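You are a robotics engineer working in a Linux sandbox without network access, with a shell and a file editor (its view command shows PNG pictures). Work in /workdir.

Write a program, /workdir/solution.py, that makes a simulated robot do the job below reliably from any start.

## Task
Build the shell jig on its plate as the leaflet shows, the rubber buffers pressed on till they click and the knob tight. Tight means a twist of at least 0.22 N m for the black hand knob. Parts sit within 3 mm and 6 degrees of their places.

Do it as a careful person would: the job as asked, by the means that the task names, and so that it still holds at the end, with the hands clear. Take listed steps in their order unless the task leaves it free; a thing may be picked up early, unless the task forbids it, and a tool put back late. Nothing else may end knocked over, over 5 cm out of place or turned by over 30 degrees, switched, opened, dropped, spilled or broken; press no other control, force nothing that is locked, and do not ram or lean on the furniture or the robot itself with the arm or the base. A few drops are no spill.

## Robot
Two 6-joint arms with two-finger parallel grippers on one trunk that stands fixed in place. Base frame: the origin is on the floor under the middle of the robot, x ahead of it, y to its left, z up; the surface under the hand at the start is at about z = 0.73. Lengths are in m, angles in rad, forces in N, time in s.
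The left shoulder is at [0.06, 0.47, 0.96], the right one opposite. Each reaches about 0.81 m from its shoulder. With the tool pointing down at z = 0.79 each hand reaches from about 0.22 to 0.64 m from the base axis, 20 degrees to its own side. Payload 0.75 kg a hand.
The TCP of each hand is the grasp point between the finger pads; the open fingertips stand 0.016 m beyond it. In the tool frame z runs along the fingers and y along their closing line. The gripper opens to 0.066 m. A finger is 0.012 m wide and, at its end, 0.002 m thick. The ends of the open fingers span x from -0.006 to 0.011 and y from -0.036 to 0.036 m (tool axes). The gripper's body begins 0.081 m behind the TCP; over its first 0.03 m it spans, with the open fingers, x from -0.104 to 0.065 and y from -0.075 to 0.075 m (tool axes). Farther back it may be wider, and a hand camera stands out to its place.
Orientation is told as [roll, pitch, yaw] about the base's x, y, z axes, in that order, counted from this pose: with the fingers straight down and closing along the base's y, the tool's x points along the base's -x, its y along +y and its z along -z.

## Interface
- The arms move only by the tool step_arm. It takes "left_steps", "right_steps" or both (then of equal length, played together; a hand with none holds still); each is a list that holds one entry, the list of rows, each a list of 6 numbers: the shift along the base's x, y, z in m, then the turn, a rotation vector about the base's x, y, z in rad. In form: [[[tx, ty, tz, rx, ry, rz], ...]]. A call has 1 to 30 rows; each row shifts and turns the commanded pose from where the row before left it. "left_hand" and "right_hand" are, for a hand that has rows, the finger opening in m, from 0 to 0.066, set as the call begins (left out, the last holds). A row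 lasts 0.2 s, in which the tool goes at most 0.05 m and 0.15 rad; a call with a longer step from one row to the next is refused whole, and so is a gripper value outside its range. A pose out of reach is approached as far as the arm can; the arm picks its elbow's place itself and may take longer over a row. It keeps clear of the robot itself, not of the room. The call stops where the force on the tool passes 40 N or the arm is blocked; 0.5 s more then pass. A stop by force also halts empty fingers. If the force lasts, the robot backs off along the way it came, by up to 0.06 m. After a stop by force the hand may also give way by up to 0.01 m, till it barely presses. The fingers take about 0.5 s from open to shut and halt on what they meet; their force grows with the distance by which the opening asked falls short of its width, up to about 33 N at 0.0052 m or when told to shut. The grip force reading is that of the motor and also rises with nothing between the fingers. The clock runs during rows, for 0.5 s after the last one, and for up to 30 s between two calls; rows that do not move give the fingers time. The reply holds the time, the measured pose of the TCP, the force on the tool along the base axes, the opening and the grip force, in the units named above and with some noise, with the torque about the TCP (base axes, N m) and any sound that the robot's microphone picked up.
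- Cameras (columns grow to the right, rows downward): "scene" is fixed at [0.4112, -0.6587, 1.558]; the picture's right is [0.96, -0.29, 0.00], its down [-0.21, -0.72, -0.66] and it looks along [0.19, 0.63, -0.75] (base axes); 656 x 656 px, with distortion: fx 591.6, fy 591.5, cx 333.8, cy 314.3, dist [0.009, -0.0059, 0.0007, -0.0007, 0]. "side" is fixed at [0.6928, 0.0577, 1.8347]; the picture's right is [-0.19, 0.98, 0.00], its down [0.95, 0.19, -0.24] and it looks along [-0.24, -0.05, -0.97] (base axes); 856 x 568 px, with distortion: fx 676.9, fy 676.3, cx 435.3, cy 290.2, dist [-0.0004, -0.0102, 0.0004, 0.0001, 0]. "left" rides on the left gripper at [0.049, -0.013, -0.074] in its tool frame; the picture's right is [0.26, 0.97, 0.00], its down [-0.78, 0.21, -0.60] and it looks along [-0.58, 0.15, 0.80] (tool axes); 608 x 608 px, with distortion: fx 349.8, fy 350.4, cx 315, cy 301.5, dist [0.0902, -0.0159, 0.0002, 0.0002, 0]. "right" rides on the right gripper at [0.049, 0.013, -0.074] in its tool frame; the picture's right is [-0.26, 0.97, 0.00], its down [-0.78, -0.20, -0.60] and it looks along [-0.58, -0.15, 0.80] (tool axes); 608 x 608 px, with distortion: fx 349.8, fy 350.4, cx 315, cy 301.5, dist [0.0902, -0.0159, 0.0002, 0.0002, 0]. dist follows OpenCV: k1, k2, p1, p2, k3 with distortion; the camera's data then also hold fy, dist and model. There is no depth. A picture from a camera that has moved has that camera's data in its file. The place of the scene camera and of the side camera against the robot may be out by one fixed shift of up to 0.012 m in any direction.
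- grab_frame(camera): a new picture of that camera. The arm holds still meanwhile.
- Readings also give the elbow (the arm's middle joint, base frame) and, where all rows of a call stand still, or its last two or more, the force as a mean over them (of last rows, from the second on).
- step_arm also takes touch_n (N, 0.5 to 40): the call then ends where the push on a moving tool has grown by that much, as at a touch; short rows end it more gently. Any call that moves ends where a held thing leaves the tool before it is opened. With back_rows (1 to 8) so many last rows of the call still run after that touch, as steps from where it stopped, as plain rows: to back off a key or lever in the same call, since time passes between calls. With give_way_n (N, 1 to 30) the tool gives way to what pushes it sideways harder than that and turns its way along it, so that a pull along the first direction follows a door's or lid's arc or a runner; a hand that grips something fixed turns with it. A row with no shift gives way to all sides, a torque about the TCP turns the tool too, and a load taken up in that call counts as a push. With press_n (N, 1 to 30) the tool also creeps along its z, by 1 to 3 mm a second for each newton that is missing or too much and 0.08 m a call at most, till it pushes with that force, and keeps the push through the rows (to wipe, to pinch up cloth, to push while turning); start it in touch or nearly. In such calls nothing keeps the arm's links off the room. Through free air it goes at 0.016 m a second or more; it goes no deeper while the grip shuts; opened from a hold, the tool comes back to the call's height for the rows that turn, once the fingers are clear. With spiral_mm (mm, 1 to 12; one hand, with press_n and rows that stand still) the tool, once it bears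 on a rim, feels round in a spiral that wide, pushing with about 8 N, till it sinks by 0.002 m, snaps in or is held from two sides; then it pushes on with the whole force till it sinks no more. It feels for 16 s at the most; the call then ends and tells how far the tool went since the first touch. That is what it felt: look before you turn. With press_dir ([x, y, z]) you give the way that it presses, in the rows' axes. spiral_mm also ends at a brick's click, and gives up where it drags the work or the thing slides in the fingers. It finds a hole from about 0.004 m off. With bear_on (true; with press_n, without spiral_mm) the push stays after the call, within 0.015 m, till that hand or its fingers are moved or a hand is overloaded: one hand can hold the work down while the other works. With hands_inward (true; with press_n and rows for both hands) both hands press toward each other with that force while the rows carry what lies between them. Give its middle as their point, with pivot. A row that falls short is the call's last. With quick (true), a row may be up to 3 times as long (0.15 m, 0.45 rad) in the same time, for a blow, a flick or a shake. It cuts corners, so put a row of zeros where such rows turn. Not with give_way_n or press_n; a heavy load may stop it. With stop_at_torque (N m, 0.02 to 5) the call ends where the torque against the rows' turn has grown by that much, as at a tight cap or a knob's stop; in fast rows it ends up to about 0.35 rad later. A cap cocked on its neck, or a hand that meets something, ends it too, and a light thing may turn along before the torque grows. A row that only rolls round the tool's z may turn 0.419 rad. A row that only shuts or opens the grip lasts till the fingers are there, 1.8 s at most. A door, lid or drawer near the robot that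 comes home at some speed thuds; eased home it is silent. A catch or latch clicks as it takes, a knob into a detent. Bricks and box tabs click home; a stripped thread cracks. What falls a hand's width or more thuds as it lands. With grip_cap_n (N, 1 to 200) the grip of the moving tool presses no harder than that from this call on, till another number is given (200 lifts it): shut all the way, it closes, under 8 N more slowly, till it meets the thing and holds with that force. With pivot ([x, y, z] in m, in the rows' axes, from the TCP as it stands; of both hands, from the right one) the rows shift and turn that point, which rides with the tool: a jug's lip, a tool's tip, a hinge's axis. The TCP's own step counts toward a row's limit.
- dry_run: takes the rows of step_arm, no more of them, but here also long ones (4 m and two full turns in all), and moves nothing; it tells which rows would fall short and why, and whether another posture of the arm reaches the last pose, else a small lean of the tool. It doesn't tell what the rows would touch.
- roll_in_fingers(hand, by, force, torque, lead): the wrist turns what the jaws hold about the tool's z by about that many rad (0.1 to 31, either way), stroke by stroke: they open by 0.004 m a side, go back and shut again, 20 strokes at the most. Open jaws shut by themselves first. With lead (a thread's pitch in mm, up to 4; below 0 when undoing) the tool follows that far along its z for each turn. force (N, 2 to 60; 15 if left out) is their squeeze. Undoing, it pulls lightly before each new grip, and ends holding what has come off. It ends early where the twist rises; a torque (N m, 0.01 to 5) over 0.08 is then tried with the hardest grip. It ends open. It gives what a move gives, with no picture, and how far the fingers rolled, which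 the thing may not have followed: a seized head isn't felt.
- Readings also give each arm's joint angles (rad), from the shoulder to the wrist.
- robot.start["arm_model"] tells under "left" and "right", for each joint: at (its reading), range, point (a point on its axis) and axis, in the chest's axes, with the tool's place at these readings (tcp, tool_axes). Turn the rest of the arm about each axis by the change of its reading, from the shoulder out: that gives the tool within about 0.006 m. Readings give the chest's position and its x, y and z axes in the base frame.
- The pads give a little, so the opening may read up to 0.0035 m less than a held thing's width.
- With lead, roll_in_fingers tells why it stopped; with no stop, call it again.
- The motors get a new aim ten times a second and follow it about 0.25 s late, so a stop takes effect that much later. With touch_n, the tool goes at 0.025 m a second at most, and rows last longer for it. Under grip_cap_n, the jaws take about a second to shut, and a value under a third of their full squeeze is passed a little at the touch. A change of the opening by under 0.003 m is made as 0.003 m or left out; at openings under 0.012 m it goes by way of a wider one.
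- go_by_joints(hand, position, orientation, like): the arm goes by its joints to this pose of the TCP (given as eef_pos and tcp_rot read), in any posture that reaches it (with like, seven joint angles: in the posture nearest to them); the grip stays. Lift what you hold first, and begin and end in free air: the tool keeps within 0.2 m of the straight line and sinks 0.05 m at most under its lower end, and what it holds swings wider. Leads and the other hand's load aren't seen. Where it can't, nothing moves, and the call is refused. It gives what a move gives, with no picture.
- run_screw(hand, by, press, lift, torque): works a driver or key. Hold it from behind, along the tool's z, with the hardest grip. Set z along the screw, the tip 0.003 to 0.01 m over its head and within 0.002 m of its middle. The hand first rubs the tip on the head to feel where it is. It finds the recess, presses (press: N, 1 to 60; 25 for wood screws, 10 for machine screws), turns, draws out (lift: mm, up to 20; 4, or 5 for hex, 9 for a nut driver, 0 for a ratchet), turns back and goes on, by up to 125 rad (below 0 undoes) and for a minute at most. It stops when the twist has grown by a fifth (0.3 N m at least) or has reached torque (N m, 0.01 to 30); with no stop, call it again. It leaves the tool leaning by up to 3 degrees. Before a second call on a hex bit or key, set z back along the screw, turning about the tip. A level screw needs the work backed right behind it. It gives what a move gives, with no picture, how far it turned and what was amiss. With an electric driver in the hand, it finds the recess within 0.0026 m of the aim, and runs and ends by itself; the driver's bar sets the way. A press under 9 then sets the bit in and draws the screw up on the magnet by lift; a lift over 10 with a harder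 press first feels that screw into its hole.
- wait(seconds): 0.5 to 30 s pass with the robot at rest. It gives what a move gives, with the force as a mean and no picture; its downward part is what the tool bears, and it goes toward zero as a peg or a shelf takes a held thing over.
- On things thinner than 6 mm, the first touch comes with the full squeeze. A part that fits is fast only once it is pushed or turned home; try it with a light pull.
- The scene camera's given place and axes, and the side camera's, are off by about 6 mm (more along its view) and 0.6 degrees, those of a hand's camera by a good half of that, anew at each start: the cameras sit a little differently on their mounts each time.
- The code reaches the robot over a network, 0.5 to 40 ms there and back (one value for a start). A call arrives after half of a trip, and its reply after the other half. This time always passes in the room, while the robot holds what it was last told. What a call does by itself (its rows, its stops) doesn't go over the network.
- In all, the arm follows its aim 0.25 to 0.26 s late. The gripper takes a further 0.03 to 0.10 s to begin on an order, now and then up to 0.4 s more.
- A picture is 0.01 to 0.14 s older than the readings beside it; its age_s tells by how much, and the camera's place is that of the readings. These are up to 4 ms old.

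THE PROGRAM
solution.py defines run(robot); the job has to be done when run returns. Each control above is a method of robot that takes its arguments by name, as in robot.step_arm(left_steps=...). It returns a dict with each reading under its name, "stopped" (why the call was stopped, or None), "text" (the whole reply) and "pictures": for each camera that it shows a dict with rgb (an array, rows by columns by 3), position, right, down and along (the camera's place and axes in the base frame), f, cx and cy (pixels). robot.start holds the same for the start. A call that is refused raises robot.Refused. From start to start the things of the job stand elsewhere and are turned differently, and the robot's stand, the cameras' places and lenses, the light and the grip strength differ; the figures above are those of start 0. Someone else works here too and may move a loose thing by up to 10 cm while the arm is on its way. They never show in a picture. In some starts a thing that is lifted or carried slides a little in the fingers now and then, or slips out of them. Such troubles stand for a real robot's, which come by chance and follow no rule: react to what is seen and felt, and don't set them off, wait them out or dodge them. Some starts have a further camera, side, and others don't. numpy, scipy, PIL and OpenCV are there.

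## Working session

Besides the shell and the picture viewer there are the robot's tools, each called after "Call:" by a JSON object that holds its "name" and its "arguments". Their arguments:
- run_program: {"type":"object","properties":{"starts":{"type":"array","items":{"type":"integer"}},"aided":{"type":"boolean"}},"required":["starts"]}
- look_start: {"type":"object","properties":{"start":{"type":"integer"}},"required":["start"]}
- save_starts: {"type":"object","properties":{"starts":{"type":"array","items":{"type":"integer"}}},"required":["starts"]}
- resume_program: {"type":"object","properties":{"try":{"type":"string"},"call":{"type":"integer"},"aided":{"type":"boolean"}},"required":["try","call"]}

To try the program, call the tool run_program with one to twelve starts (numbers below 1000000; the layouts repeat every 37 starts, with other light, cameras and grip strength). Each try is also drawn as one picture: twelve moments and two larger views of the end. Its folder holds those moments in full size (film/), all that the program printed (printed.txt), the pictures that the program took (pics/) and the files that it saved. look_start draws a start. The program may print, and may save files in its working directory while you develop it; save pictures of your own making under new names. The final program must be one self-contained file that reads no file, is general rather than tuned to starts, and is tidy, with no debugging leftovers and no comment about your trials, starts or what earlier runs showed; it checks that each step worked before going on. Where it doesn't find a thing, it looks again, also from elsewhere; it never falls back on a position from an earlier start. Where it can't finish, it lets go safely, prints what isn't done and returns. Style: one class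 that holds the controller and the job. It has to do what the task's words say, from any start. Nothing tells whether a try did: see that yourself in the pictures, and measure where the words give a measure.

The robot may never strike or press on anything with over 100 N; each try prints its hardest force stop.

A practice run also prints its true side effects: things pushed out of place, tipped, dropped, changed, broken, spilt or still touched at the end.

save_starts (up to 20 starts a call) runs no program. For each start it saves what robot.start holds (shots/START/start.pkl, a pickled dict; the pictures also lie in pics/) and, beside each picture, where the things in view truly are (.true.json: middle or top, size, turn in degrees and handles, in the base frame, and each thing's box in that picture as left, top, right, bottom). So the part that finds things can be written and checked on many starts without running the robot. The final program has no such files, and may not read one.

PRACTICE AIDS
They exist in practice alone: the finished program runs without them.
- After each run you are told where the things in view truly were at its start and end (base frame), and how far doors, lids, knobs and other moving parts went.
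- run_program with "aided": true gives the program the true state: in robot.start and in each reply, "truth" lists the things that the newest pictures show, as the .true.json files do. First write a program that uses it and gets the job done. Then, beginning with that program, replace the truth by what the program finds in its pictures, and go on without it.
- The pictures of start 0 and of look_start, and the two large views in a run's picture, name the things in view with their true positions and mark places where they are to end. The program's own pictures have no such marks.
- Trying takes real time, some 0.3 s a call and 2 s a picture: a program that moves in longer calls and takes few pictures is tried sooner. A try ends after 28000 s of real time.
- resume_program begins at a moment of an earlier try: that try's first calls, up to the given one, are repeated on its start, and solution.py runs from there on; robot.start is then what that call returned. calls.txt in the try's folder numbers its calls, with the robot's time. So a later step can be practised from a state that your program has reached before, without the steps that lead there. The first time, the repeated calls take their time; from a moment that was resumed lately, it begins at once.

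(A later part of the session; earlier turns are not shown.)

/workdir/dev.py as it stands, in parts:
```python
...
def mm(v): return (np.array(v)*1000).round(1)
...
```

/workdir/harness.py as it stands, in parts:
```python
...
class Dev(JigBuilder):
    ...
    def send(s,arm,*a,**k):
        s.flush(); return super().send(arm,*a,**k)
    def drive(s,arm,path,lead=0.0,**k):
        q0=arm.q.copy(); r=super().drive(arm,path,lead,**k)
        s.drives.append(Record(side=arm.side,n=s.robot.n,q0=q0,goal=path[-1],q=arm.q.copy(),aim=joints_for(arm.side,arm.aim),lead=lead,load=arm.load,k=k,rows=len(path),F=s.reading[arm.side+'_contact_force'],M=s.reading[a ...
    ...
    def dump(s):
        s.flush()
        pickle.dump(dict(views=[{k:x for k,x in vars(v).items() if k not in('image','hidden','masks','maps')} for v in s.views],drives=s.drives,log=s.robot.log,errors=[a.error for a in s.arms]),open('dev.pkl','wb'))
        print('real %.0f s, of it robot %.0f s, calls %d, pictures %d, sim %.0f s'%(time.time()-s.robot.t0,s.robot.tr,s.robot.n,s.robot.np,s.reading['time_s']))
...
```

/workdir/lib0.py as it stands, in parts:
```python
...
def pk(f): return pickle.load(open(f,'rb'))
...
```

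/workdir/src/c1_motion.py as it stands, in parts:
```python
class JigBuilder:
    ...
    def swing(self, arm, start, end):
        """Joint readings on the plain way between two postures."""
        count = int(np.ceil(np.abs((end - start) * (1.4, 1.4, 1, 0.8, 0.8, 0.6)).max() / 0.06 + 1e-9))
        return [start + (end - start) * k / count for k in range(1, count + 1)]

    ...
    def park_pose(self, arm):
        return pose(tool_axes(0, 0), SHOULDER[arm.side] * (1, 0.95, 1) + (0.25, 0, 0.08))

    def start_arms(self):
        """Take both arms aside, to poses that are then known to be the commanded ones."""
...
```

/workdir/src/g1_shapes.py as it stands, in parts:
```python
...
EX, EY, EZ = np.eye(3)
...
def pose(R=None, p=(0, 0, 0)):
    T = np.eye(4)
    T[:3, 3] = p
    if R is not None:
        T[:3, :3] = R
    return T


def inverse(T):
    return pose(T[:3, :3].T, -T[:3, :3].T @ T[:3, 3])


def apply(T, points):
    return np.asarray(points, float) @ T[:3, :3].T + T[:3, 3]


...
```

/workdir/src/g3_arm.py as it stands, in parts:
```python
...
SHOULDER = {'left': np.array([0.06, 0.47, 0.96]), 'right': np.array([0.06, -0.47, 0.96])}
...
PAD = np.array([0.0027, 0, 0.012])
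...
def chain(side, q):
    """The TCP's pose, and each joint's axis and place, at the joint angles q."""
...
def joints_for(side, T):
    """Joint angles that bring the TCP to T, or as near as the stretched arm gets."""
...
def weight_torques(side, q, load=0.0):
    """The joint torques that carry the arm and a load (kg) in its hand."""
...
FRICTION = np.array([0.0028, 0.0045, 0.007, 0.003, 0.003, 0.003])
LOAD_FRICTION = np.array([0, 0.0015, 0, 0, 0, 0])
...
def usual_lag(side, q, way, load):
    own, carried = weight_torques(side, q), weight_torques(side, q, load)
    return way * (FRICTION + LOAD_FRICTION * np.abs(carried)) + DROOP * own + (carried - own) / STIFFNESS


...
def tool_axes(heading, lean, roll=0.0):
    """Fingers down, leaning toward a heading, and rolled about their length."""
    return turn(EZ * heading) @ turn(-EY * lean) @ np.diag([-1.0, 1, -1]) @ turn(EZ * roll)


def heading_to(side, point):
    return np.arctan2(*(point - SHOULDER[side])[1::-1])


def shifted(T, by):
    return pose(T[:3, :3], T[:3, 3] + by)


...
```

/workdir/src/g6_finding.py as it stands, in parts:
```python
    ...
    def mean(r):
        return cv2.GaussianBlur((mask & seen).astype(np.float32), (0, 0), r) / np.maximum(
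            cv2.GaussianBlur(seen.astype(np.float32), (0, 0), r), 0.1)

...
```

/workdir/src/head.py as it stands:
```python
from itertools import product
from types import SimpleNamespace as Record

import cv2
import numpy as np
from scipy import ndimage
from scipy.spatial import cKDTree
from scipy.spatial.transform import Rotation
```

```bash
cd /workdir && cat harness.py e4.py dev.py sh.py build.py; ls runs runs/015_start6 | head -80; nproc; free -g
```

```text
import pickle,time,traceback,copy
np.set_printoptions(linewidth=200,suppress=True)
KINDS={'long rib':'long rib','low cross rib':'low rib','tall cross rib':'tall rib','stop post':'post','heel pin':'pin','brass sleeve':'sleeve','clamp strap':'strap','rubber buffer':'buffer','black hand knob':'knob'}
LOG=open('log.txt','w')
def log(*a): print(*a,file=LOG,flush=True)
class Spy:
    def __init__(s,r): s.r=r; s.start=r.start; s.Refused=r.Refused; s.n=0; s.np=0; s.log=[]; s.truth=r.start.get('truth'); s.t0=time.time(); s.tr=0; s.things=s.start0=s.truth
    def __getattr__(s,name):
        f=getattr(s.r,name)
        def g(**k):
            t=time.time(); x=f(**k); s.tr+=time.time()-t; s.n+=1
            if name=='grab_frame': s.np+=1; s.pic=x['pictures'][k['camera']]
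            if x.get('truth'): s.truth=x['truth']
            if name=='grab_frame' and k['camera']=='scene' and x.get('truth'): s.things=x['truth']
            s.log.append((name,k,{a:b for a,b in x.items() if a!='pictures'}))
            if x.get('stopped'): log('   STOPPED',s.n,x['stopped'])
            for l in x.get('text','').split('\n'):
                if 'sound' in l.lower() or 'microphone' in l.lower(): log('   SOUND',s.n,l)
            return x
        return g
def mm(v): return (np.array(v)*1000).round(1)
def light(b):
    return Record(**{k:(v.copy() if isinstance(v,np.ndarray) else v) for k,v in vars(b).items() if k!='shape'})
class Dev(JigBuilder):
    def __init__(s,robot):
        super().__init__(Spy(robot)); s.views=[]; s.drives=[]
    def p(s,*a): log('[%d %.0fs]'%(s.robot.n,time.time()-s.robot.t0),*a)
    def picture(s,camera):
        v=super().picture(camera); v.n=len(s.views); v.cam=camera; v.call=s.robot.n; v.truth=s.robot.truth; s.flush(); s.views.append(v)
        cv2.imwrite('im%03d.png'%v.n,s.robot.pic['rgb'][...,::-1]); return v
    def flush(s):
        if s.views and not hasattr(s.views[-1],'bodies'): s.note(s.views[-1])
        for v in s.views[:-4]: v.image=v.masks=v.maps=None
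    def note(s,v):
        v.bodies=[light(b) for b in s.bodies]
        for a in s.arms:
            if a.side==v.cam and a.mount is not None: v.hand=s.hand(a); v.gap=a.gap; v.q=a.q.copy(); v.load=a.load; v.mount=a.mount
    def look(s,arm):
        T=s.hand(arm); v=super().look(arm); d=twist_between(s.hand(arm),T); s.p('look',arm.side,'im',v.n,'score %.2f'%v.score,'corr',mm(d)); return v
    def see_held(s,arm,view,own):
        g=arm.grip.copy(); T=arm.held.T.copy(); r=super().see_held(arm,view,own); s.p('  held',own,'%.2f'%r,'part',mm(twist_between(arm.held.T,T)),'grip',mm(twist_between(arm.grip@pose(p=apply(inverse(g),PAD)),g@pose(p=apply(inverse(g),PAD))))); return r
    def follow(s,arm,part):
        T=part.T.copy(); r=super().follow(arm,part); s.p('  follow',mm(twist_between(part.T,T))); return r
    def send(s,arm,*a,**k):
        s.flush(); return super().send(arm,*a,**k)
    def drive(s,arm,path,lead=0.0,**k):
        q0=arm.q.copy(); r=super().drive(arm,path,lead,**k)
        s.drives.append(Record(side=arm.side,n=s.robot.n,q0=q0,goal=path[-1],q=arm.q.copy(),aim=joints_for(arm.side,arm.aim),lead=lead,load=arm.load,k=k,rows=len(path),F=s.reading[arm.side+'_contact_force'],M=s.reading[arm.side+'_moment'])); return r
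    def settle(s,arm,T,*a,**k):
        n=s.robot.n; d0=twist_between(s.hand(arm),T); r=super().settle(arm,T,*a,**k); s.p('  settle',r,s.robot.n-n,'from',mm(d0),'to',mm(twist_between(s.hand(arm),T))); return r
    def true_things(s):
        th=s.robot.things; lo=[t for t in s.robot.start0 if t['name']=='tall cross rib'][0]['centre']; O=np.array([lo[0]+0.01,lo[1]-0.259,0.742])
        return [Record(kind=KINDS[t['name']],c=apply(s.board.T,np.array(t['centre'])-O),raw=t) for t in th if t['name'] in KINDS]
    def dump(s):
        s.flush()
        pickle.dump(dict(views=[{k:x for k,x in vars(v).items() if k not in('image','hidden','masks','maps')} for v in s.views],drives=s.drives,log=s.robot.log,errors=[a.error for a in s.arms]),open('dev.pkl','wb'))
        print('real %.0f s, of it robot %.0f s, calls %d, pictures %d, sim %.0f s'%(time.time()-s.robot.t0,s.robot.tr,s.robot.n,s.robot.np,s.reading['time_s']))
    def checkpoint(s,name):
        st={k:v for k,v in vars(s).items() if k not in('robot','shapes','grips','map','views','drives','reading')}
        sh=[b.shape for b in s.bodies]
        for b in s.bodies: b.shape=None
        pickle.dump(st,open('ck_%s.pkl'%name,'wb'))
        for b,x in zip(s.bodies,sh): b.shape=x
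        s.p('CHECKPOINT',name)
    def restore(s,data):
        vars(s).update(pickle.loads(data))
        for b in s.bodies: b.shape=s.shapes[b.kind]
        s.read(s.robot.start)
def run(robot):
    b=Dev(robot)
    try: main(b)
    except Exception as e: traceback.print_exc(file=LOG); print('EXC',repr(e))
    b.dump()
def setup(b):
    for a in b.arms: b.find_mount(a)
    b.start_arms()
    b.p('board',b.find_board(b.picture('scene')),b.board.T[:3,3])
    for a in b.arms: b.calibrate(a)
    b.checkpoint('cal')
def main(b):
    setup(b)
    ribs=b.bodies[1:6]; Z=turn(EZ*np.pi/2); t=PLATE_TOP/1000; L,R=b.arms
    lp=np.array([(-0.06,0,-0.01),(0.06,0,-0.01)]); cp=np.array([(-0.024,0,0),(0.024,0,0),(0,0,0.056)])
    for part,G,entries,pts in ((ribs[3],pose(Z,(0.024,0,t)),(0.01,),lp),(ribs[4],pose(Z,(-0.024,0,t)),(0.01,),lp),(ribs[1],pose(p=(0,0,t)),(0.131,0.0546),cp),(ribs[2],pose(p=(0,0.062,t)),(0.113,0.0546),cp),(ribs[0],pose(p=(0,-0.062,t)),(0.113,0.0546),cp)):
        G=b.board.T@G; part.rests=True
        B=b.holds(part,G,entries[0]+0.01,[L]); A=b.holds(part,part.T,0.04,[L],B)
        k=min(A,key=lambda k:A[k].cost+B[k].cost); b.p(part.kind,'pad',mm(apply(A[k].H,PAD)),'lean',np.degrees(np.arccos(-A[k].H[2,2])).round())
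        b.pick(part,A[k]); b.p('gap',L.gap,b.reading['left_gripper_force'])
        target=B[k].T
        b.travel(L,shifted(target,EZ*(entries[0]+0.01))@inverse(L.grip)); b.doubt_grip(L)
        b.p('watch',b.watch(L,apply(G,(0,0,0.03 if len(entries)==1 else 0.1))) is not None); b.observe(L,R)
        for e in entries:
            up=shifted(target,EZ*(e+0.003)); b.glide(L,up@inverse(L.grip),step=0.005)
            b.line_up(L,up,pts,R)
        b.p('left',mm(b.lower(L,target,6)))
        b.observe(L,R); b.p('off',mm(twist_between(part.T,target)))
        b.release(L,B[k].opening); part.T=target; part.fixed=part.placed=True
        b.checkpoint('rib%d'%sum(r.placed for r in ribs))
import pickle,glob,time,sys
import build
exec(build.core())
from lib0 import save,tile,pk,load,truth
np.set_printoptions(linewidth=200,suppress=True)
def mm(v): return (np.array(v)*1000).round(1)
def readq(r,h): return np.array(r[h+'_joint angles'])[[0,1,3,4,5,6]]*MIRROR[h]
def zoom(v,c,half,n=400,S=None,up=None,only=None):
    "virtual camera from the same eye looking at c; half = half width (m) at c"
    z=unit(c-v.T[:3,3]); u=EZ if up is None else np.array(up,float); x=unit(np.cross(z,u)); y=np.cross(z,x)
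    g=(np.arange(n)+0.5-n/2)/(n/2)*half; P=c+g[None,:,None]*x+g[:,None,None]*y
    uv=project(v,P.reshape(-1,3)).reshape(n,n,2).astype(np.float32)
    im=np.clip(cv2.remap(v.image,uv[...,0],uv[...,1],cv2.INTER_CUBIC),0,255).astype(np.uint8)
    d=np.linalg.norm(c-v.T[:3,3])
    for b in only or S or []:
        k=visible_edges(v,b,S,2); Q=apply(b.T,b.shape.point[k])-v.T[:3,3]
        for q in Q:
            u=np.array([q@x,q@y])/(q@z)*d/half*n/2+n/2-0.5
            if abs(u-n/2).max()<n/2: cv2.circle(im,tuple((u*16).astype(int)),14,(255,0,0),-1,cv2.LINE_AA,4)
    return im
def label(im,t):
    im=np.ascontiguousarray(im); cv2.putText(im,str(t),(3,14),0,0.5,(0,0,255),1); return im
_K={}
def shapes():
    if not _K: _K.update(kit_shapes())
    return _K
def rundir(r): return sorted(glob.glob('/workdir/runs/%03d_*'%r))[0] if isinstance(r,int) else r
def getview(r,n,D=None):
    d=rundir(r); D=D or pk(d+'/dev.pkl'); v=Record(**D['views'][n])
    v.rgb=cv2.imread(d+'/im%03d.png'%n)[...,::-1].copy(); v.image=cv2.GaussianBlur(v.rgb.astype(np.float32),(0,0),0.6); v.hidden=np.zeros(v.image.shape[:2],bool)
    if hasattr(v,'hand'): v.hidden=hand_mask(v,v.T@inverse(v.mount),v.gap)
    for b in v.bodies: b.shape=shapes()[b.kind]
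    return v
def overlay(v,S=None,sc=1):
    S=S or v.bodies; im=cv2.resize(np.clip(v.image,0,255).astype(np.uint8),None,fx=sc,fy=sc,interpolation=cv2.INTER_CUBIC)
    for b in S:
        k=visible_edges(v,b,S,4)
        if not len(k): continue
        P=apply(b.T,b.shape.point[k]); off,_,tr=match_edges(v,P,b.shape.tangent[k]@b.T[:3,:3].T,1)
        for u,t in zip(project(v,P),tr): cv2.circle(im,tuple((((u+0.5)*sc-0.5)*16).astype(int)),14,(0,90,255) if t>0.3 else (255,0,0),-1,cv2.LINE_AA,4)
    return label(im[::-1,::-1].copy() if getattr(v,'cam','') in SHOULDER else im,getattr(v,'n',''))
def offline(v):
    b=JigBuilder.__new__(JigBuilder); b.shapes=shapes(); b.bodies=list(v.bodies); b.board=b.bodies[0]; b.chart_ground()
    b.arms=[Record(side=s,held=None,mat_colour=np.array([115.,134,123])) for s in SHOULDER]; b.left,b.right=b.arms; return b
def mock(O):
    class R: start=load(0)
    b=JigBuilder(R); b.lay_out(pose(p=(O[0],O[1],0.742))); b.chart_ground(); return b
def show(h,b):
    T=h.T@h.H; R=T[:3,:3]; pad=mm(apply(h.H,PAD))
    return '%s cost %.1f pad %s lean %.0f skew %.0f cam %s heading %.0f open %.0f q %s'%(h.arm.side,h.cost,pad,np.degrees(np.arccos(-R[2,2])),np.degrees(np.arcsin(R[2,1])),'under' if R[2,0]<=0 else 'over',np.degrees(np.arctan2(-R[1,0],-R[0,0])),h.opening*1000,b.joints(h.arm,T).round(2))
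# sh.py rundir list-of-views [scale]
from dev import *
r=[d for d in sorted(glob.glob('runs/*')) if d.endswith(sys.argv[1])][-1] if not sys.argv[1].startswith('runs') else sys.argv[1]
D=pk(r+'/dev.pkl'); ns=eval(sys.argv[2]); ns=[n if n>=0 else len(D['views'])+n for n in ns]
ims=[overlay(getview(r,n,D)) for n in ns]; sz=int(sys.argv[3]) if len(sys.argv)>3 else 608
save('a',tile(ims,min(len(ims),1900//sz),(sz,sz)))
#!/usr/bin/env python3
import sys,glob,os
os.chdir('/workdir')
def core(): return ''.join(open(f).read() for f in ['src/head.py']+sorted(glob.glob('src/g*.py'))+sorted(glob.glob('src/c*.py')))
if __name__=='__main__':
    s=core()
    if len(sys.argv)>1: s+='\n\n'+open('harness.py').read()+'\n'+open(sys.argv[1]).read()
    else: s+=open('src/tail.py').read()
    open('solution.py','w').write(s); compile(s,'solution.py','exec'); print(len(s.splitlines()),'lines')
runs:
002_start1
004_start0
005_start0
006_start0
007_start6
008_start6
009_start6
010_start6
011_start6
012_start20
012_start5
012_start6
013_start47
013_start48
013_start49
013_start51
013_start52
013_start53
013_start55
013_start59
013_start65
013_start67
013_start72
013_start73
014_start20
014_start6
015_start20
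015_start6

runs/015_start6:
calls.txt
ck_cal.pkl
ck_rib1.pkl
ck_rib2.pkl
ck_rib3.pkl
ck_rib4.pkl
ck_rib5.pkl
dev.pkl
film
film.png
im000.png
im001.png
im002.png
im003.png
im004.png
im005.png
im006.png
im007.png
im008.png
im009.png
im010.png
im011.png
im012.png
im013.png
im014.png
im015.png
im016.png
im017.png
im018.png
im019.png
im020.png
im021.png
im022.png
im023.png
im024.png
im025.png
im026.png
im027.png
im028.png
im029.png
im030.png
im031.png
im032.png
im033.png
im034.png
im035.png
im036.png
im037.png
im038.png
2
               total        used        free      shared  buff/cache   available
Mem:               3           0           3           0           0           3
Swap:              0           0           0
```

```bash
cd /workdir && rm -f ba0.pkl ba1.pkl ba2.pkl && cat runs/015_start6/log.txt | cut -c1-170 | head -120; ls v pics start0/pics
```

```text
[3 17s] board 0.6303404154851387 [0.52281682 0.02335461 0.742     ]
[5 33s] look left im 1 score 0.71 corr [-28.2 -15.9  11.2   1.2 -11.3   2.8]
[7 40s] look left im 2 score 0.74 corr [ 0.5 -1.3 -1.7 -2.   0.5 -1.1]
[9 45s] look left im 3 score 0.77 corr [-1.7 -1.9 -1.  -0.3  0.8  0.1]
[13 61s] look right im 4 score 0.76 corr [-26.8   3.7  11.4   3.9  -8.2   1.7]
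[15 67s] look right im 5 score 0.78 corr [ 0.2 -0.3  0.6 -1.   0.4 -0.7]
[17 71s] look right im 6 score 0.73 corr [ 1.5 -1.5 -0.1 -0.1 -0.5  0.3]
[17 71s] CHECKPOINT cal
[17 75s] long rib pad [ 16.    0.  112.5] lean 30.0
[20 84s] look left im 7 score 0.66 corr [ 5.4 -2.6  2.2 -1.5 -0.8 -3.2]
[20 84s]   follow [-0.3 -0.1  0.4  0.1 -0.   0. ]
[21 85s]   settle True 1 from [ 4.4  2.6 -0.4 -8.  -1.5  5.8] to [ 0.1  1.6 -1.6 -0.3  0.7 -0.2]
[23 88s]   settle True 1 from [-2.   3.5 -2.1 -1.   0.3 -0.7] to [-1.4 -0.  -0.9 -0.2  0.5 -0.4]
[25 93s] gap 0.0115 32.7
[30 119s] watch True
[31 122s] look left im 8 score 0.71 corr [ 1.8  0.1  4.  -1.   0.  -0.6]
[31 123s]   held True 0.73 part [ 2.5  5.7 -1.3 -0.5 -0.4  0.4] grip [ 5.6  2.5 -1.8 -0.8  0.1 -0. ]
[32 124s] look right im 9 score 0.75 corr [-0.5 -0.1 -0.1 -0.1 -0.1 -1. ]
[32 124s]   held False 0.76 part [-4.  -0.2  0.6  0.   0.4  0.3] grip [-0.4 -3.1  0.2  0.2 -0.1 -0.3]
[34 129s] look left im 10 score 0.72 corr [ 0.7 -0.2  0.5 -0.3 -0.3 -0.1]
[34 129s]   held True 0.71 part [-0.1  0.8  0.2 -0.1 -0.  -0. ] grip [ 0.5 -0.1 -0.5 -0.   0.   0.1]
[35 130s] look right im 11 score 0.76 corr [ 0.  -0.4  0.  -0.1 -0.1 -0.1]
[35 130s]   held False 0.76 part [-0.5 -0.3 -0.5  0.   0.1 -0. ] grip [-0.2 -0.3  0.5  0.  -0.  -0. ]
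[41 137s]   settle False 6 from [-4.2  5.2  2.6 -0.8 -1.   0.3] to [-10.8   6.2   0.8   0.6  -0.1   1.8]
[42 139s] look left im 12 score 0.75 corr [ 0.9 -1.3  1.2 -0.6 -0.3 -0.3]
[42 139s]   held True 0.71 part [ 0.1 -0.6  0.1  0.1 -0.  -0. ] grip [-0.5  0.1  0.3 -0.   0.   0. ]
[43 140s] look right im 13 score 0.76 corr [-0.1 -0.1  0.1  0.1 -0.2 -0.1]
[43 140s]   held False 0.76 part [-0.   0.5 -0.   0.1  0.2  0.3] grip [-0.2 -0.5  0.2  0.  -0.  -0.1]
[49 148s]   settle False 6 from [-9.8  4.7  1.9  0.1 -0.1  1.7] to [ 5.1 -2.9  6.5 -0.1 -0.6 -0.9]
[50 150s] look left im 14 score 0.73 corr [ 0.2 -0.4  0.6 -0.  -0.4  0.2]
[50 150s]   held True 0.72 part [-0.  -0.1  0.   0.  -0.  -0. ] grip [-0.1 -0.   0.  -0.   0.   0. ]
[51 151s] look right im 15 score 0.77 corr [ 0.9 -0.5  0.2 -0.2  0.3  0.1]
[51 151s]   held False 0.77 part [-0.1 -0.  -0.2  0.   0.1 -0. ] grip [-0.   0.1  0.1  0.  -0.   0. ]
[57 157s]   settle False 6 from [ 5.1 -3.4  6.9 -0.1 -0.9 -0.8] to [-3.5  2.4  2.2 -0.7  0.2  1.3]
[60 169s] left 0.8
[61 170s] look left im 16 score 0.76 corr [ 0.2 -0.5  0.8 -0.1 -0.6 -0.3]
[61 170s]   held True 0.68 part [-0.1  0.4 -0.1 -0.  -0.   0. ] grip [ 0.4 -0.2 -0.1  0.   0.  -0. ]
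[62 172s] look right im 17 score 0.76 corr [ 0.6 -0.6  0.2 -0.3  0.1  0.2]
[62 172s]   held False 0.75 part [ 1.   0.2 -0.6  0.   0.2 -0.1] grip [ 0.   0.6  0.1 -0.  -0.   0. ]
[62 172s] off [-1.9  0.3  1.2 -0.6 -0.1  0.5]
[65 178s] CHECKPOINT rib1
[65 183s] long rib pad [-16.    0.  112.5] lean 20.0
[68 191s] look left im 18 score 0.68 corr [ 1.1 -0.2 -0.   0.3 -0.1  0.1]
[68 191s]   follow [ 0.2 -0.3  1.2  0.1  0.1  0. ]
[69 192s]   settle True 1 from [ 0.9  2.7  4.4 -3.   0.9 11.1] to [ 0.8 10.2 -7.1 -0.9 -0.1 -1.2]
[71 193s]   settle True 1 from [-3.1  0.2  3.9  0.2  0.3 -1. ] to [-6.2 -2.8 -7.   0.4 -0.2  0.4]
[73 197s] gap 0.0115 33.0
[77 221s] watch True
[78 223s] look left im 19 score 0.66 corr [-0.8  0.5  0.   0.5 -0.   0.2]
[78 223s]   held True 0.73 part [-0.2 -1.6 -1.7  0.2  0.   0.5] grip [-0.9 -0.2  2.2 -0.1  0.1 -0.5]
[79 225s] look right im 20 score 0.72 corr [ 0.5 -0.6 -0.5 -0.1 -0.4 -0.3]
[79 225s]   held False 0.75 part [-0.7  0.   0.3 -0.   0.   0.1] grip [ 0.  -0.7 -0.2  0.1 -0.  -0.1]
[81 229s] look left im 21 score 0.66 corr [-0.4  0.4 -0.   0.4 -0.3  0.3]
[81 229s]   held True 0.73 part [ 0.1  0.  -0.   0.  -0.  -0. ] grip [ 0.   0.1  0.  -0.   0.   0. ]
[82 230s] look right im 22 score 0.71 corr [ 0.1 -0.2  0.2 -0.  -0.1 -0.1]
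[82 230s]   held False 0.76 part [ 0.9 -0.1 -0.1 -0.1  0.3 -0.1] grip [ 0.3  0.9 -0.2  0.1 -0.   0. ]
[88 238s]   settle False 6 from [-5.7 -3.9 -0.8  0.7 -1.1  2.3] to [ 6.5 15.3 -1.9 -1.5  1.6 -0.3]
[89 240s] look left im 23 score 0.68 corr [-1.   0.5  0.1  0.1 -0.   0.2]
[89 240s]   held True 0.73 part [ 0.1 -0.1 -0.   0.  -0.   0. ] grip [-0.1  0.1  0.1 -0.   0.  -0. ]
[90 241s] look right im 24 score 0.69 corr [ 1.   0.1 -0.4 -0.2 -0.   0. ]
[90 242s]   held False 0.77 part [-0.9  0.2  0.2  0.  -0.2  0. ] grip [ 0.  -0.7  0.  -0.   0.   0. ]
[96 251s]   settle False 6 from [ 4.8 15.9 -1.6 -1.4  1.5 -0.1] to [ 1.8 -2.7  6.4  0.6 -0.9  1. ]
[97 253s] look left im 25 score 0.66 corr [-0.6  0.4 -0.3  0.1 -0.   0.1]
[97 253s]   held True 0.74 part [-0.   0.1 -0.1 -0.  -0.   0. ] grip [ 0.1 -0.   0.  -0.   0.  -0. ]
[98 254s] look right im 26 score 0.71 corr [ 0.9  0.  -0.3 -0.1 -0.   0. ]
[98 254s]   held False 0.76 part [ 0.   0.4 -0.2 -0.  -0.  -0.1] grip [ 0.2  0.  -0.  -0.   0.   0. ]
[104 264s]   settle False 6 from [ 1.3 -1.8  5.8  0.7 -1.   0.9] to [-3.7  2.7  0.   0.5 -2.7  1.9]
[107 277s] left 5.9
[108 279s] look left im 27 score 0.67 corr [-0.5  0.6  0.6 -0.1 -0.3  0.1]
[108 279s]   held True 0.00 part [0. 0. 0. 0. 0. 0.] grip [0. 0. 0. 0. 0. 0.]
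[109 281s] look right im 28 score 0.70 corr [-0.1  0.2 -0.5 -0.5 -0.4 -0.2]
[109 281s]   held False 0.00 part [0. 0. 0. 0. 0. 0.] grip [0. 0. 0. 0. 0. 0.]
[109 281s] off [-4.  -1.5 11.2  2.4  0.8  6. ]
[112 289s] CHECKPOINT rib2
[112 292s] tall rib pad [-44.    0.   77.9] lean 25.0
[116 305s] look left im 29 score 0.61 corr [ 0.9 -0.4  0.5  0.  -0.  -1.1]
[116 305s]   follow [ 1.4 -0.9  1.9  0.6  0.3 -0.2]
[119 308s]   settle True 3 from [-4.6  2.3  1.4 -4.9 -0.5  7.6] to [-3.6 -7.3 -2.9 -0.2  0.  -0.6]
[121 312s]   settle True 1 from [-0.5  1.7  2.1 -0.3 -0.5 -0.7] to [-0.9  1.6  2.8 -0.1 -0.5 -0.6]
[123 320s] gap 0.0115 32.6
[124 331s] watch False
[125 333s] look left im 30 score 0.56 corr [-1.1  0.   1.  -0.6  0.8  0.2]
[125 333s]   held True 0.68 part [ 2.2 -2.  -3.2  0.7  0.1  1.5] grip [-0.6 -2.   3.8 -1.1  0.1 -1. ]
[126 335s] look right im 31 score 0.52 corr [-1.6  2.3 -0.4  5.  -0.7  0.8]
[126 335s]   held False 0.00 part [0. 0. 0. 0. 0. 0.] grip [0. 0. 0. 0. 0. 0.]
[128 338s] look left im 32 score 0.54 corr [-0.1  0.1 -1.  -0.4  0.   0.2]
[128 338s]   held True 0.68 part [-0.2 -0.6 -0.6  0.1 -0.   0. ] grip [ 0.5 -0.6  0.5 -0.1  0.   0.1]
[129 340s] look right im 33 score 0.61 corr [-0.2  0.5 -0.3  0.9  0.1 -0.1]
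[129 340s]   held False 0.00 part [0. 0. 0. 0. 0. 0.] grip [0. 0. 0. 0. 0. 0.]
[135 349s]   settle False 6 from [-6.  -8.1  3.3  1.6 -0.3  2.5] to [ 5.2  2.1  2.2 -0.3  0.5  0.6]
[136 350s] look left im 34 score 0.54 corr [-0.5 -0.9 -0.4  0.2  0.2  0.4]
[136 350s]   held True 0.70 part [-0.1 -0.3 -0.1  0.1 -0.   0. ] grip [ 0.2 -0.3  0.  -0.   0.   0. ]
[137 352s] look right im 35 score 0.60 corr [-0.1  0.1 -0.2  0.4 -0.  -0.1]
[137 352s]   held False 0.00 part [0. 0. 0. 0. 0. 0.] grip [0. 0. 0. 0. 0. 0.]
[143 363s]   settle False 6 from [ 4.6  0.9  1.7 -0.1  0.7  0.9] to [-4.7 -1.4  4.9  1.3 -1.6  1. ]
[144 365s] look left im 36 score 0.55 corr [-0.5  0.1  0.6 -0.3  0.5  0.3]
[144 365s]   held True 0.71 part [-0.1 -0.1 -0.1  0.  -0.  -0. ] grip [ 0.2 -0.1  0.  -0.   0.   0. ]
[145 367s] look right im 37 score 0.60 corr [ 0.   0.1 -0.1  0.2  0.1 -0.2]
[145 367s]   held False 0.00 part [0. 0. 0. 0. 0. 0.] grip [0. 0. 0. 0. 0. 0.]
[151 379s]   settle False 6 from [-5.3 -1.4  5.4  1.  -1.1  1.2] to [ 9.4 -2.9  3.5  0.1 -0.8 -1.5]
[153 395s] look left im 38 score 0.00 corr [0. 0. 0. 0. 0. 0.]
[153 395s]   held True 0.00 part [0. 0. 0. 0. 0. 0.] grip [0. 0. 0. 0. 0. 0.]
[154 397s] look right im 39 score 0.66 corr [ 0.  -0.2 -0.   0.1  0.  -0.1]
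[154 397s]   held False 0.00 part [0. 0. 0. 0. 0. 0.] grip [0. 0. 0. 0. 0. 0.]
[160 419s]   settle False 6 from [-22.1 -43.7  -2.1   8.7  -1.7  24.9] to [-39.4 -36.8  15.2   7.2  -1.5  24.8]
[161 421s] look left im 40 score 0.00 corr [0. 0. 0. 0. 0. 0.]
[161 421s]   held True 0.36 part [-0.   0.5 -0.4 -0.  -0.  -0. ] grip [ 0.2  0.5  0.3  0.  -0.  -0. ]
[162 423s] look right im 41 score 0.66 corr [ 0.  -0.1 -0.1  0.   0.  -0.1]
[162 423s]   held False 0.00 part [0. 0. 0. 0. 0. 0.] grip [0. 0. 0. 0. 0. 0.]
[168 443s]   settle False 6 from [-39.4 -36.3  14.8   7.2  -1.5  24.8] to [-25.3 -31.8   2.9   5.7  -2.4  24.4]
[169 444s] look left im 42 score 0.37 corr [ 0.7 -1.3 -1.  -0.3 -0.2 -0.3]
[169 445s]   held True 0.39 part [-0.2  0.8 -0.2 -0.1 -0.  -0. ] grip [ 0.3  0.8  0.1  0.   0.  -0. ]
[170 446s] look right im 43 score 0.66 corr [ 0.  -0.2 -0.   0.   0.1 -0.1]
[170 446s]   held False 0.00 part [0. 0. 0. 0. 0. 0.] grip [0. 0. 0. 0. 0. 0.]
[176 463s]   settle False 6 from [-24.8 -32.3   1.6   5.4  -2.7  24.1] to [-22.2 -27.9   6.4   6.1  -3.6  24.5]
   STOPPED 179 stopped in row 6 (left hand): the force on the tool passed its limit at 40 N (the readings are from after the stop); the commanded pose is now the measured
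[179 484s] left 42.5
[180 485s] look left im 44 score 0.00 corr [0. 0. 0. 0. 0. 0.]
[180 485s]   held True 0.00 part [0. 0. 0. 0. 0. 0.] grip [0. 0. 0. 0. 0. 0.]
[181 487s] look right im 45 score 0.66 corr [ 0.   0.2 -0.1 -0.   0.  -0.2]
pics:

start0/pics:
000_left.json
000_left.png
000_right.json
000_right.png
000_scene.json
000_scene.png
000_side.json
000_side.png

v:
a.png
b.png
c.png
g.png
g2.png
sc_a.png
sc_b.png
```

View /workdir/start0/pics/000_side.png

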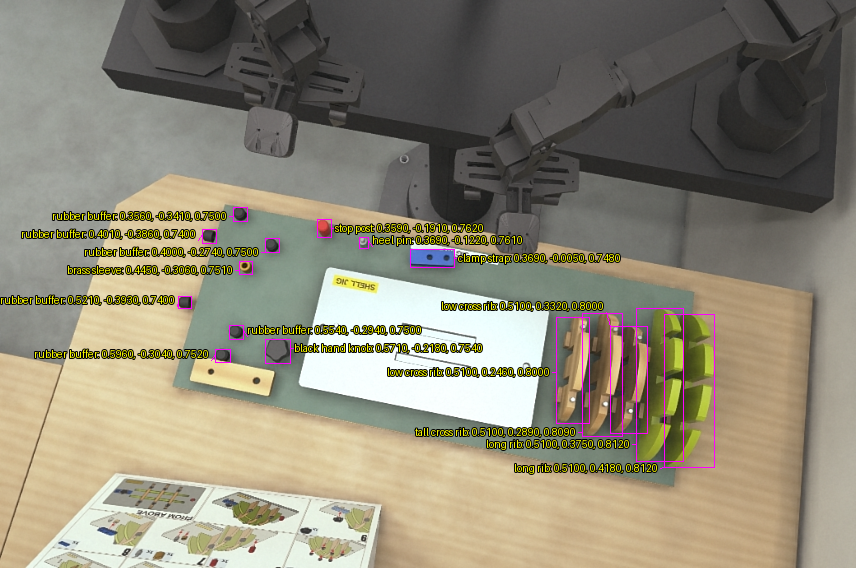

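```bash
cd /workdir && cat > e5.py <<'EOF'
def band(side,q,load=0): return FRICTION+LOAD_FRICTION*np.abs(weight_torques(side,q,load))
def main(b):
    b.start_arms(); rng=np.random.default_rng(1); out=[]
    for arm,p,lean in ((b.left,(0.52,0.03,0.90),0.45),(b.right,(0.48,-0.2,0.86),0.1)):
        p=np.array(p); T=pose(tool_axes(heading_to(arm.side,p),lean,0.5),p); g=joints_for(arm.side,T); B=band(arm.side,g)
        b.drive(arm,b.swing(arm,arm.q,g)); c=g+usual_lag(arm.side,g,0,0)
        fk=lambda q: chain(arm.side,q)[0]
        for m in range(6):
            for k in range(8):
                s=rng.choice([-1,1],6)
                if m<5: b.send(arm,[fk(c+s*(B+0.006))])
                q0=arm.q.copy()
                if m==0: b.drive(arm,[g])
                if m==1: b.send(arm,[fk(c+(-1)**i*a*B) for i,a in enumerate(np.linspace(2,0.6,8))])
                if m==2: b.send(arm,[fk(c+(-1)**i*a*B) for i,a in enumerate(np.linspace(1.6,0.6,6)) for _ in range(2)]+[fk(c)])
                if m==3: b.send(arm,[fk(c+(-1)**i*a*B) for i,a in enumerate(np.linspace(3.5,0.8,12))]+[fk(c)])
                if m==4: b.send(arm,[fk(c+(-1)**i*a*B) for i,a in enumerate(np.linspace(2.2,0.6,9)) for _ in range(2)]+[fk(c)])
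                if m==5:
                    up=joints_for(arm.side,shifted(T,0.012*EZ)); w=np.sign(g-up)*(np.abs(g-up)>0.002)
                    b.send(arm,[fk(up+c-g-w*B)]*2+[fk(up+(g-up)*t+c-g+w*B) for t in (0.25,0.5,0.75,1)])
                out.append((arm.side,m,s,q0,arm.q.copy(),g,B))
        b.drive(arm,b.swing(arm,arm.q,joints_for(arm.side,b.park_pose(arm))))
    pickle.dump(out,open('out.pkl','wb'))
EOF
./build.py e5.py
```

```text
1445 lines
```

Call:
{"name": "run_program", "arguments": {"starts": [6,20]}}

```text
start 6: the program ran to its end; ended at 393 s after 182 calls; force stops 0; side effects: none; picture: runs/016_start6/film.png
truly, at the start (base frame, m): long rib middle [0.51, 0.418, 0.812], turned 0.0 degrees; long rib middle [0.51, 0.375, 0.812], turned 0.0 degrees; low cross rib middle [0.51, 0.332, 0.8], turned 0.0 degrees; tall cross rib middle [0.51, 0.289, 0.809], turned 0.0 degrees; low cross rib middle [0.51, 0.246, 0.8], turned 0.0 degrees; stop post middle [0.35, -0.166, 0.762], turned -108.0 degrees; heel pin middle [0.627, -0.369, 0.761], turned -58.0 degrees; brass sleeve middle [0.373, 0.034, 0.751], turned 18.0 degrees; clamp strap middle [0.482, -0.349, 0.748], turned -155.0 degrees; rubber buffer middle [0.362, -0.104, 0.75], turned 44.0 degrees; rubber buffer middle [0.344, -0.304, 0.75], turned -160.0 degrees; rubber buffer middle [0.559, -0.374, 0.75], turned -30.0 degrees; rubber buffer middle [0.386, -0.225, 0.75], turned 58.0 degrees; rubber buffer middle [0.386, -0.37, 0.75], turned 172.0 degrees; rubber buffer middle [0.441, -0.225, 0.75], turned 58.0 degrees; black hand knob middle [0.49, -0.271, 0.754], turned -91.0 degrees
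truly, at the end (base frame, m): long rib middle [0.51, 0.418, 0.812], turned 0.0 degrees; long rib middle [0.51, 0.375, 0.812], turned 0.0 degrees; low cross rib middle [0.51, 0.332, 0.8], turned 0.0 degrees; tall cross rib middle [0.51, 0.289, 0.809], turned 0.0 degrees; low cross rib middle [0.51, 0.246, 0.8], turned 0.0 degrees; stop post middle [0.35, -0.166, 0.762], turned -108.0 degrees; heel pin middle [0.627, -0.369, 0.761], turned -58.0 degrees; brass sleeve middle [0.373, 0.034, 0.751], turned 18.0 degrees; clamp strap middle [0.482, -0.349, 0.748], turned -155.0 degrees; rubber buffer middle [0.362, -0.104, 0.75], turned 44.0 degrees; rubber buffer middle [0.344, -0.304, 0.75], turned -160.0 degrees; rubber buffer middle [0.559, -0.374, 0.75], turned -30.0 degrees; rubber buffer middle [0.386, -0.225, 0.75], turned 58.0 degrees; rubber buffer middle [0.386, -0.37, 0.75], turned 172.0 degrees; rubber buffer middle [0.441, -0.225, 0.75], turned 58.0 degrees; black hand knob middle [0.49, -0.271, 0.754], turned -91.0 degrees
real 289 s, of it robot 287 s, calls 182, pictures 0, sim 393 s

start 20: the program ran to its end; ended at 395 s after 182 calls; force stops 0; side effects: none; picture: runs/016_start20/film.png
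truly, at the start (base frame, m): long rib middle [0.41, 0.418, 0.812], turned 0.0 degrees; long rib middle [0.41, 0.375, 0.812], turned 0.0 degrees; low cross rib middle [0.41, 0.332, 0.8], turned 0.0 degrees; tall cross rib middle [0.41, 0.289, 0.809], turned 0.0 degrees; low cross rib middle [0.41, 0.246, 0.8], turned 0.0 degrees; stop post middle [0.483, -0.36, 0.762], turned 102.0 degrees; heel pin middle [0.497, -0.24, 0.761], turned 116.0 degrees; brass sleeve middle [0.488, -0.276, 0.751], turned -53.0 degrees; clamp strap middle [0.28, -0.273, 0.748], turned -90.0 degrees; rubber buffer middle [0.548, 0.061, 0.75], turned 127.0 degrees; rubber buffer middle [0.427, -0.276, 0.75], turned 26.0 degrees; rubber buffer middle [0.312, -0.361, 0.75], turned 175.0 degrees; rubber buffer middle [0.494, -0.314, 0.75], turned -77.0 degrees; rubber buffer middle [0.28, -0.21, 0.75], turned 17.0 degrees; rubber buffer middle [0.36, -0.368, 0.75], turned -67.0 degrees; black hand knob middle [0.282, -0.022, 0.754], turned -62.0 degrees
truly, at the end (base frame, m): long rib middle [0.41, 0.418, 0.812], turned 0.0 degrees; long rib middle [0.41, 0.375, 0.812], turned 0.0 degrees; low cross rib middle [0.41, 0.332, 0.8], turned 0.0 degrees; tall cross rib middle [0.41, 0.289, 0.809], turned 0.0 degrees; low cross rib middle [0.41, 0.246, 0.8], turned 0.0 degrees; stop post middle [0.483, -0.36, 0.762], turned 102.0 degrees; heel pin middle [0.497, -0.24, 0.761], turned 116.0 degrees; brass sleeve middle [0.488, -0.276, 0.751], turned -53.0 degrees; clamp strap middle [0.28, -0.273, 0.748], turned -90.0 degrees; rubber buffer middle [0.548, 0.061, 0.75], turned 127.0 degrees; rubber buffer middle [0.427, -0.276, 0.75], turned 26.0 degrees; rubber buffer middle [0.312, -0.361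, 0.75], turned 175.0 degrees; rubber buffer middle [0.494, -0.314, 0.75], turned -77.0 degrees; rubber buffer middle [0.28, -0.21, 0.75], turned 17.0 degrees; rubber buffer middle [0.36, -0.368, 0.75], turned -67.0 degrees; black hand knob middle [0.282, -0.022, 0.754], turned -62.0 degrees
real 291 s, of it robot 287 s, calls 182, pictures 0, sim 395 s
```

```bash
cd /workdir && cat > t.py <<'EOF'
from dev import *
for r in ('016_start6','016_start20'):
    out=pk('runs/%s/out.pkl'%r)
    for side in SHOULDER:
        O=[o for o in out if o[0]==side]; print(r,side,'q',O[0][5].round(2),'B',mm(O[0][6]))
        for m in range(6):
            X=[o for o in O if o[1]==m]; g=X[0][5]; T=chain(side,g)[0]; far=apply(inverse(T),T[:3,3]-0.13*EZ)
            E=np.array([o[4]-g for o in X]); S=np.array([o[2] for o in X])
            P=np.array([apply(chain(side,o[4])[0],[PAD,far])-apply(T,[PAD,far]) for o in X])
            hy=[np.polyfit(S[:,j],E[:,j],1)[0] if S[:,j].std()>0 else 0 for j in range(6)]
            print(' m',m,'mean',mm(E.mean(0)),'sd',mm(E.std(0)),'hyst',mm(hy),'pad',mm(P[:,0].mean(0)),mm(P[:,0].std(0)),'far sd',mm(P[:,1].std(0)))
EOF
python3 t.py | sed 's/  */ /g'
```

```text
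016_start6 left q [-0.76 0.78 0.96 -0. 0.95 0.5 ] B [ 2.8 17.1 7. 3. 3. 3. ]
 m 0 mean [ 0.9 -0.9 3.1 -0. -2.8 1.6] sd [2.2 2.2 5.7 2.6 2.7 3.5] hyst [-0.4 0.9 3.1 1.3 1.7 0.6] pad [ 0.3 0.5 -0.4] [1. 0.9 0.8] far sd [1. 0.9 0.8]
 m 1 mean [-0.9 -6.3 8.7 -2.9 -7.5 3.8] sd [ 1.2 4.7 11.6 1.6 6.9 1.8] hyst [-0.5 -0.6 3.4 0.4 -3.7 -0.1] pad [-0.9 -0.6 1.4] [1. 1.3 3.5] far sd [1.2 1.8 3.5]
 m 2 mean [-0.2 -5.4 12.1 -3.7 -9.4 4.8] sd [0.8 2.8 5.3 1.6 2.4 1.6] hyst [ 0.1 1. 3. -0. 1.1 -1. ] pad [-1.1 -0. -0.4] [0.9 0.6 1.2] far sd [1. 0.8 1.2]
 m 3 mean [ 1.6 -6.7 10.6 -4.7 -7.2 8.3] sd [1.3 2.4 4.9 1.8 3.5 2.5] hyst [ 0.2 0.2 1.8 -0.2 -2.2 0.8] pad [-0.4 0.6 0.9] [0.8 0.8 2. ] far sd [1.1 1.1 2. ]
 m 4 mean [ 1.7 -5.4 9.3 -0.6 -5.4 3.8] sd [1.2 4.5 4.9 2.9 3.7 3.8] hyst [ 0. 1.2 2.9 -1.1 -1.1 -1.8] pad [0.1 1.3 0.4] [0.4 0.6 1.7] far sd [0.4 0.6 1.7]
 m 5 mean [ 1.3 -6.1 14.4 -1. -11.7 5.5] sd [0.2 2.8 4.3 2.2 4.2 2.4] hyst [ 0.1 -0.7 -1.7 -0.2 -0.7 1.5] pad [-0.2 1. -0.6] [0.3 0.4 0.6] far sd [0.5 0.5 0.6]
016_start6 right q [0.57 0.55 1.46 0. 1.04 0.5 ] B [ 2.8 15.1 7. 3. 3. 3. ]
 m 0 mean [-0.9 -1.3 1.1 -0.5 -2.2 -1.7] sd [1.8 2.5 4.3 2.5 3.5 2.8] hyst [ 0.4 0.5 -2.3 0.2 0. -0.5] pad [ 0.5 -0.3 0.4] [0.5 0.8 0.7] far sd [0.6 0.8 0.7]
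 m 1 mean [ 0.1 -1.2 -0.2 -1.5 1.1 -0.5] sd [1.5 3.7 3.2 1.7 2.6 2.2] hyst [ 0.8 2. -2.3 -1.1 0.5 0.7] pad [ 0.1 -0.2 0.7] [0.7 0.8 1.2] far sd [1. 0.8 1.2]
 m 2 mean [ 1.6 1.1 -3.5 -0.9 2.4 0. ] sd [2. 3. 4.1 1.4 3.8 2. ] hyst [ 0.4 -0.4 -0.7 0. 1.2 -0.8] pad [0.1 0.8 0.4] [0.4 1.1 1.2] far sd [0.4 1.2 1.2]
 m 3 mean [-0.2 -7.4 -1.7 -0.5 5.7 -1.1] sd [1. 3.8 7.3 1.8 3. 2.4] hyst [-0.1 0.1 -5.6 0.9 -1.4 -1.1] pad [ 0.3 -0.1 4.1] [1.3 1. 0.7] far sd [1.5 1.1 0.7]
 m 4 mean [-2.3 -5. 2.4 1.1 6.3 -3. ] sd [1.5 2.1 3.9 1. 3.3 1.5] hyst [-0.2 0.6 -0.3 0.7 1.4 -0. ] pad [-0.8 -1.7 1.7] [0.9 0.7 1.4] far sd [1.1 0.9 1.4]
 m 5 mean [-2.8 -6.9 3.4 0.7 4.8 -0.7] sd [0.1 1.5 2.3 1.5 4. 1.6] hyst [-0. -0.1 0.8 0.9 -2.1 -1.3] pad [-0.5 -1.8 2.3] [0.5 0.3 0.7] far sd [0.7 0.5 0.7]
016_start20 left q [-0.76 0.78 0.96 -0. 0.95 0.5 ] B [ 2.8 17.1 7. 3. 3. 3. ]
 m 0 mean [-0.8 -0.8 1.8 1.8 -1.5 -1.1] sd [1.6 2.3 2.5 2.6 2.3 2.1] hyst [-1.2 1.1 0.1 0.6 1.7 0.6] pad [-0.2 -0.1 -0.1] [0.6 0.7 1.1] far sd [0.7 1. 1.1]
 m 1 mean [-0.3 -5.4 5.5 -3.1 -6.6 4.1] sd [2.1 2.1 4.1 3.3 5.5 3.9] hyst [ 0.8 0.5 2.1 -1.1 -2.5 -3.4] pad [-0.3 -0.8 2. ] [0.8 1. 1.9] far sd [1. 1.2 1.9]
 m 2 mean [ 0.3 -4.8 9.9 -4.6 -8.2 6.6] sd [1.5 4.4 4.8 2.4 4.1 3.8] hyst [-0.1 0.9 2.3 -0.6 -0.7 -3. ] pad [-0.8 -0.1 -0. ] [0.9 0.9 3.1] far sd [1.1 1.2 3.1]
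 m 3 mean [ 2.3 -9. 9.5 -5.8 -7. 8.9] sd [1.9 3.7 7.5 1.9 7. 2.5] hyst [-0.9 -3. 3.3 -0.9 -0.1 -1.1] pad [0.1 0.6 2.7] [0.8 1.1 2.4] far sd [0.9 1.3 2.4]
 m 4 mean [ 0.8 -7.6 9.2 -0.6 -3. 4.5] sd [1.3 5.5 2.6 3.2 3.9 3.1] hyst [ 0.3 -2.6 -0.8 -0.8 0.7 0.7] pad [-0.5 1.1 1.6] [0.6 0.7 2.8] far sd [0.8 1.1 2.8]
 m 5 mean [-0.9 -5.1 9.7 -1.6 -6.4 3.8] sd [0.6 2.9 5.2 1.2 4.4 1.3] hyst [ 0.1 0.7 -0.4 0.7 -2. -0.8] pad [-1.1 -0.1 0.1] [0.4 0.2 0.6] far sd [0.5 0.3 0.6]
016_start20 right q [0.57 0.55 1.46 0. 1.04 0.5 ] B [ 2.8 15.1 7. 3. 3. 3. ]
 m 0 mean [ 0.2 -2. 2.3 -0.8 -1.4 0.8] sd [2. 2.1 4.7 3.1 4.5 4.6] hyst [ 0.9 1.6 -0.7 -1.3 0. -3.8] pad [-0.2 -0.2 0.3] [0.7 0.5 0.8] far sd [0.7 0.5 0.8]
 m 1 mean [-0.6 0.5 -3.6 -0.3 1.5 -4.1] sd [1.2 4.3 3.6 1.2 1.8 2.4] hyst [ 0.3 4. -0.5 0.3 1.3 -0.2] pad [0.9 0.1 0.7] [0.7 0.7 1.7] far sd [1.1 0.8 1.7]
 m 2 mean [ 1.3 2.4 -3.7 -2.1 1.9 0.8] sd [1.2 2.5 2. 0.9 2.6 2.3] hyst [ 0.5 -1.2 0.6 0.6 0.2 -1.5] pad [ 0.3 0.5 -0.2] [0.9 0.8 1.4] far sd [1.2 1. 1.4]
 m 3 mean [-0.4 -5.1 -3.4 -0.9 6.8 -2.2] sd [0.8 2.5 2.4 1.3 3.1 3.1] hyst [ 0.2 -2. 0.2 0.2 0.8 1.5] pad [ 0.4 -0.2 3.4] [0.6 0.6 1.6] far sd [0.8 0.6 1.6]
 m 4 mean [-2.8 -6.9 -1.1 2.5 8.3 -4.7] sd [1.5 2.6 5.7 0.6 3.6 1.6] hyst [ 0.7 -0.8 2. 0.2 -0.1 0.4] pad [-0. -1.1 3.6] [1. 0.9 0.9] far sd [1.1 0.9 0.9]
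 m 5 mean [-1.8 -5.7 1.6 -0.6 4.9 -2. ] sd [0.3 3.2 4.5 1.3 4.9 1.3] hyst [-0.1 0.9 0.4 0.7 -1.7 -1.1] pad [-0.3 -1.4 2.3] [0.4 0.4 1.3] far sd [0.7 0.6 1.3]
```

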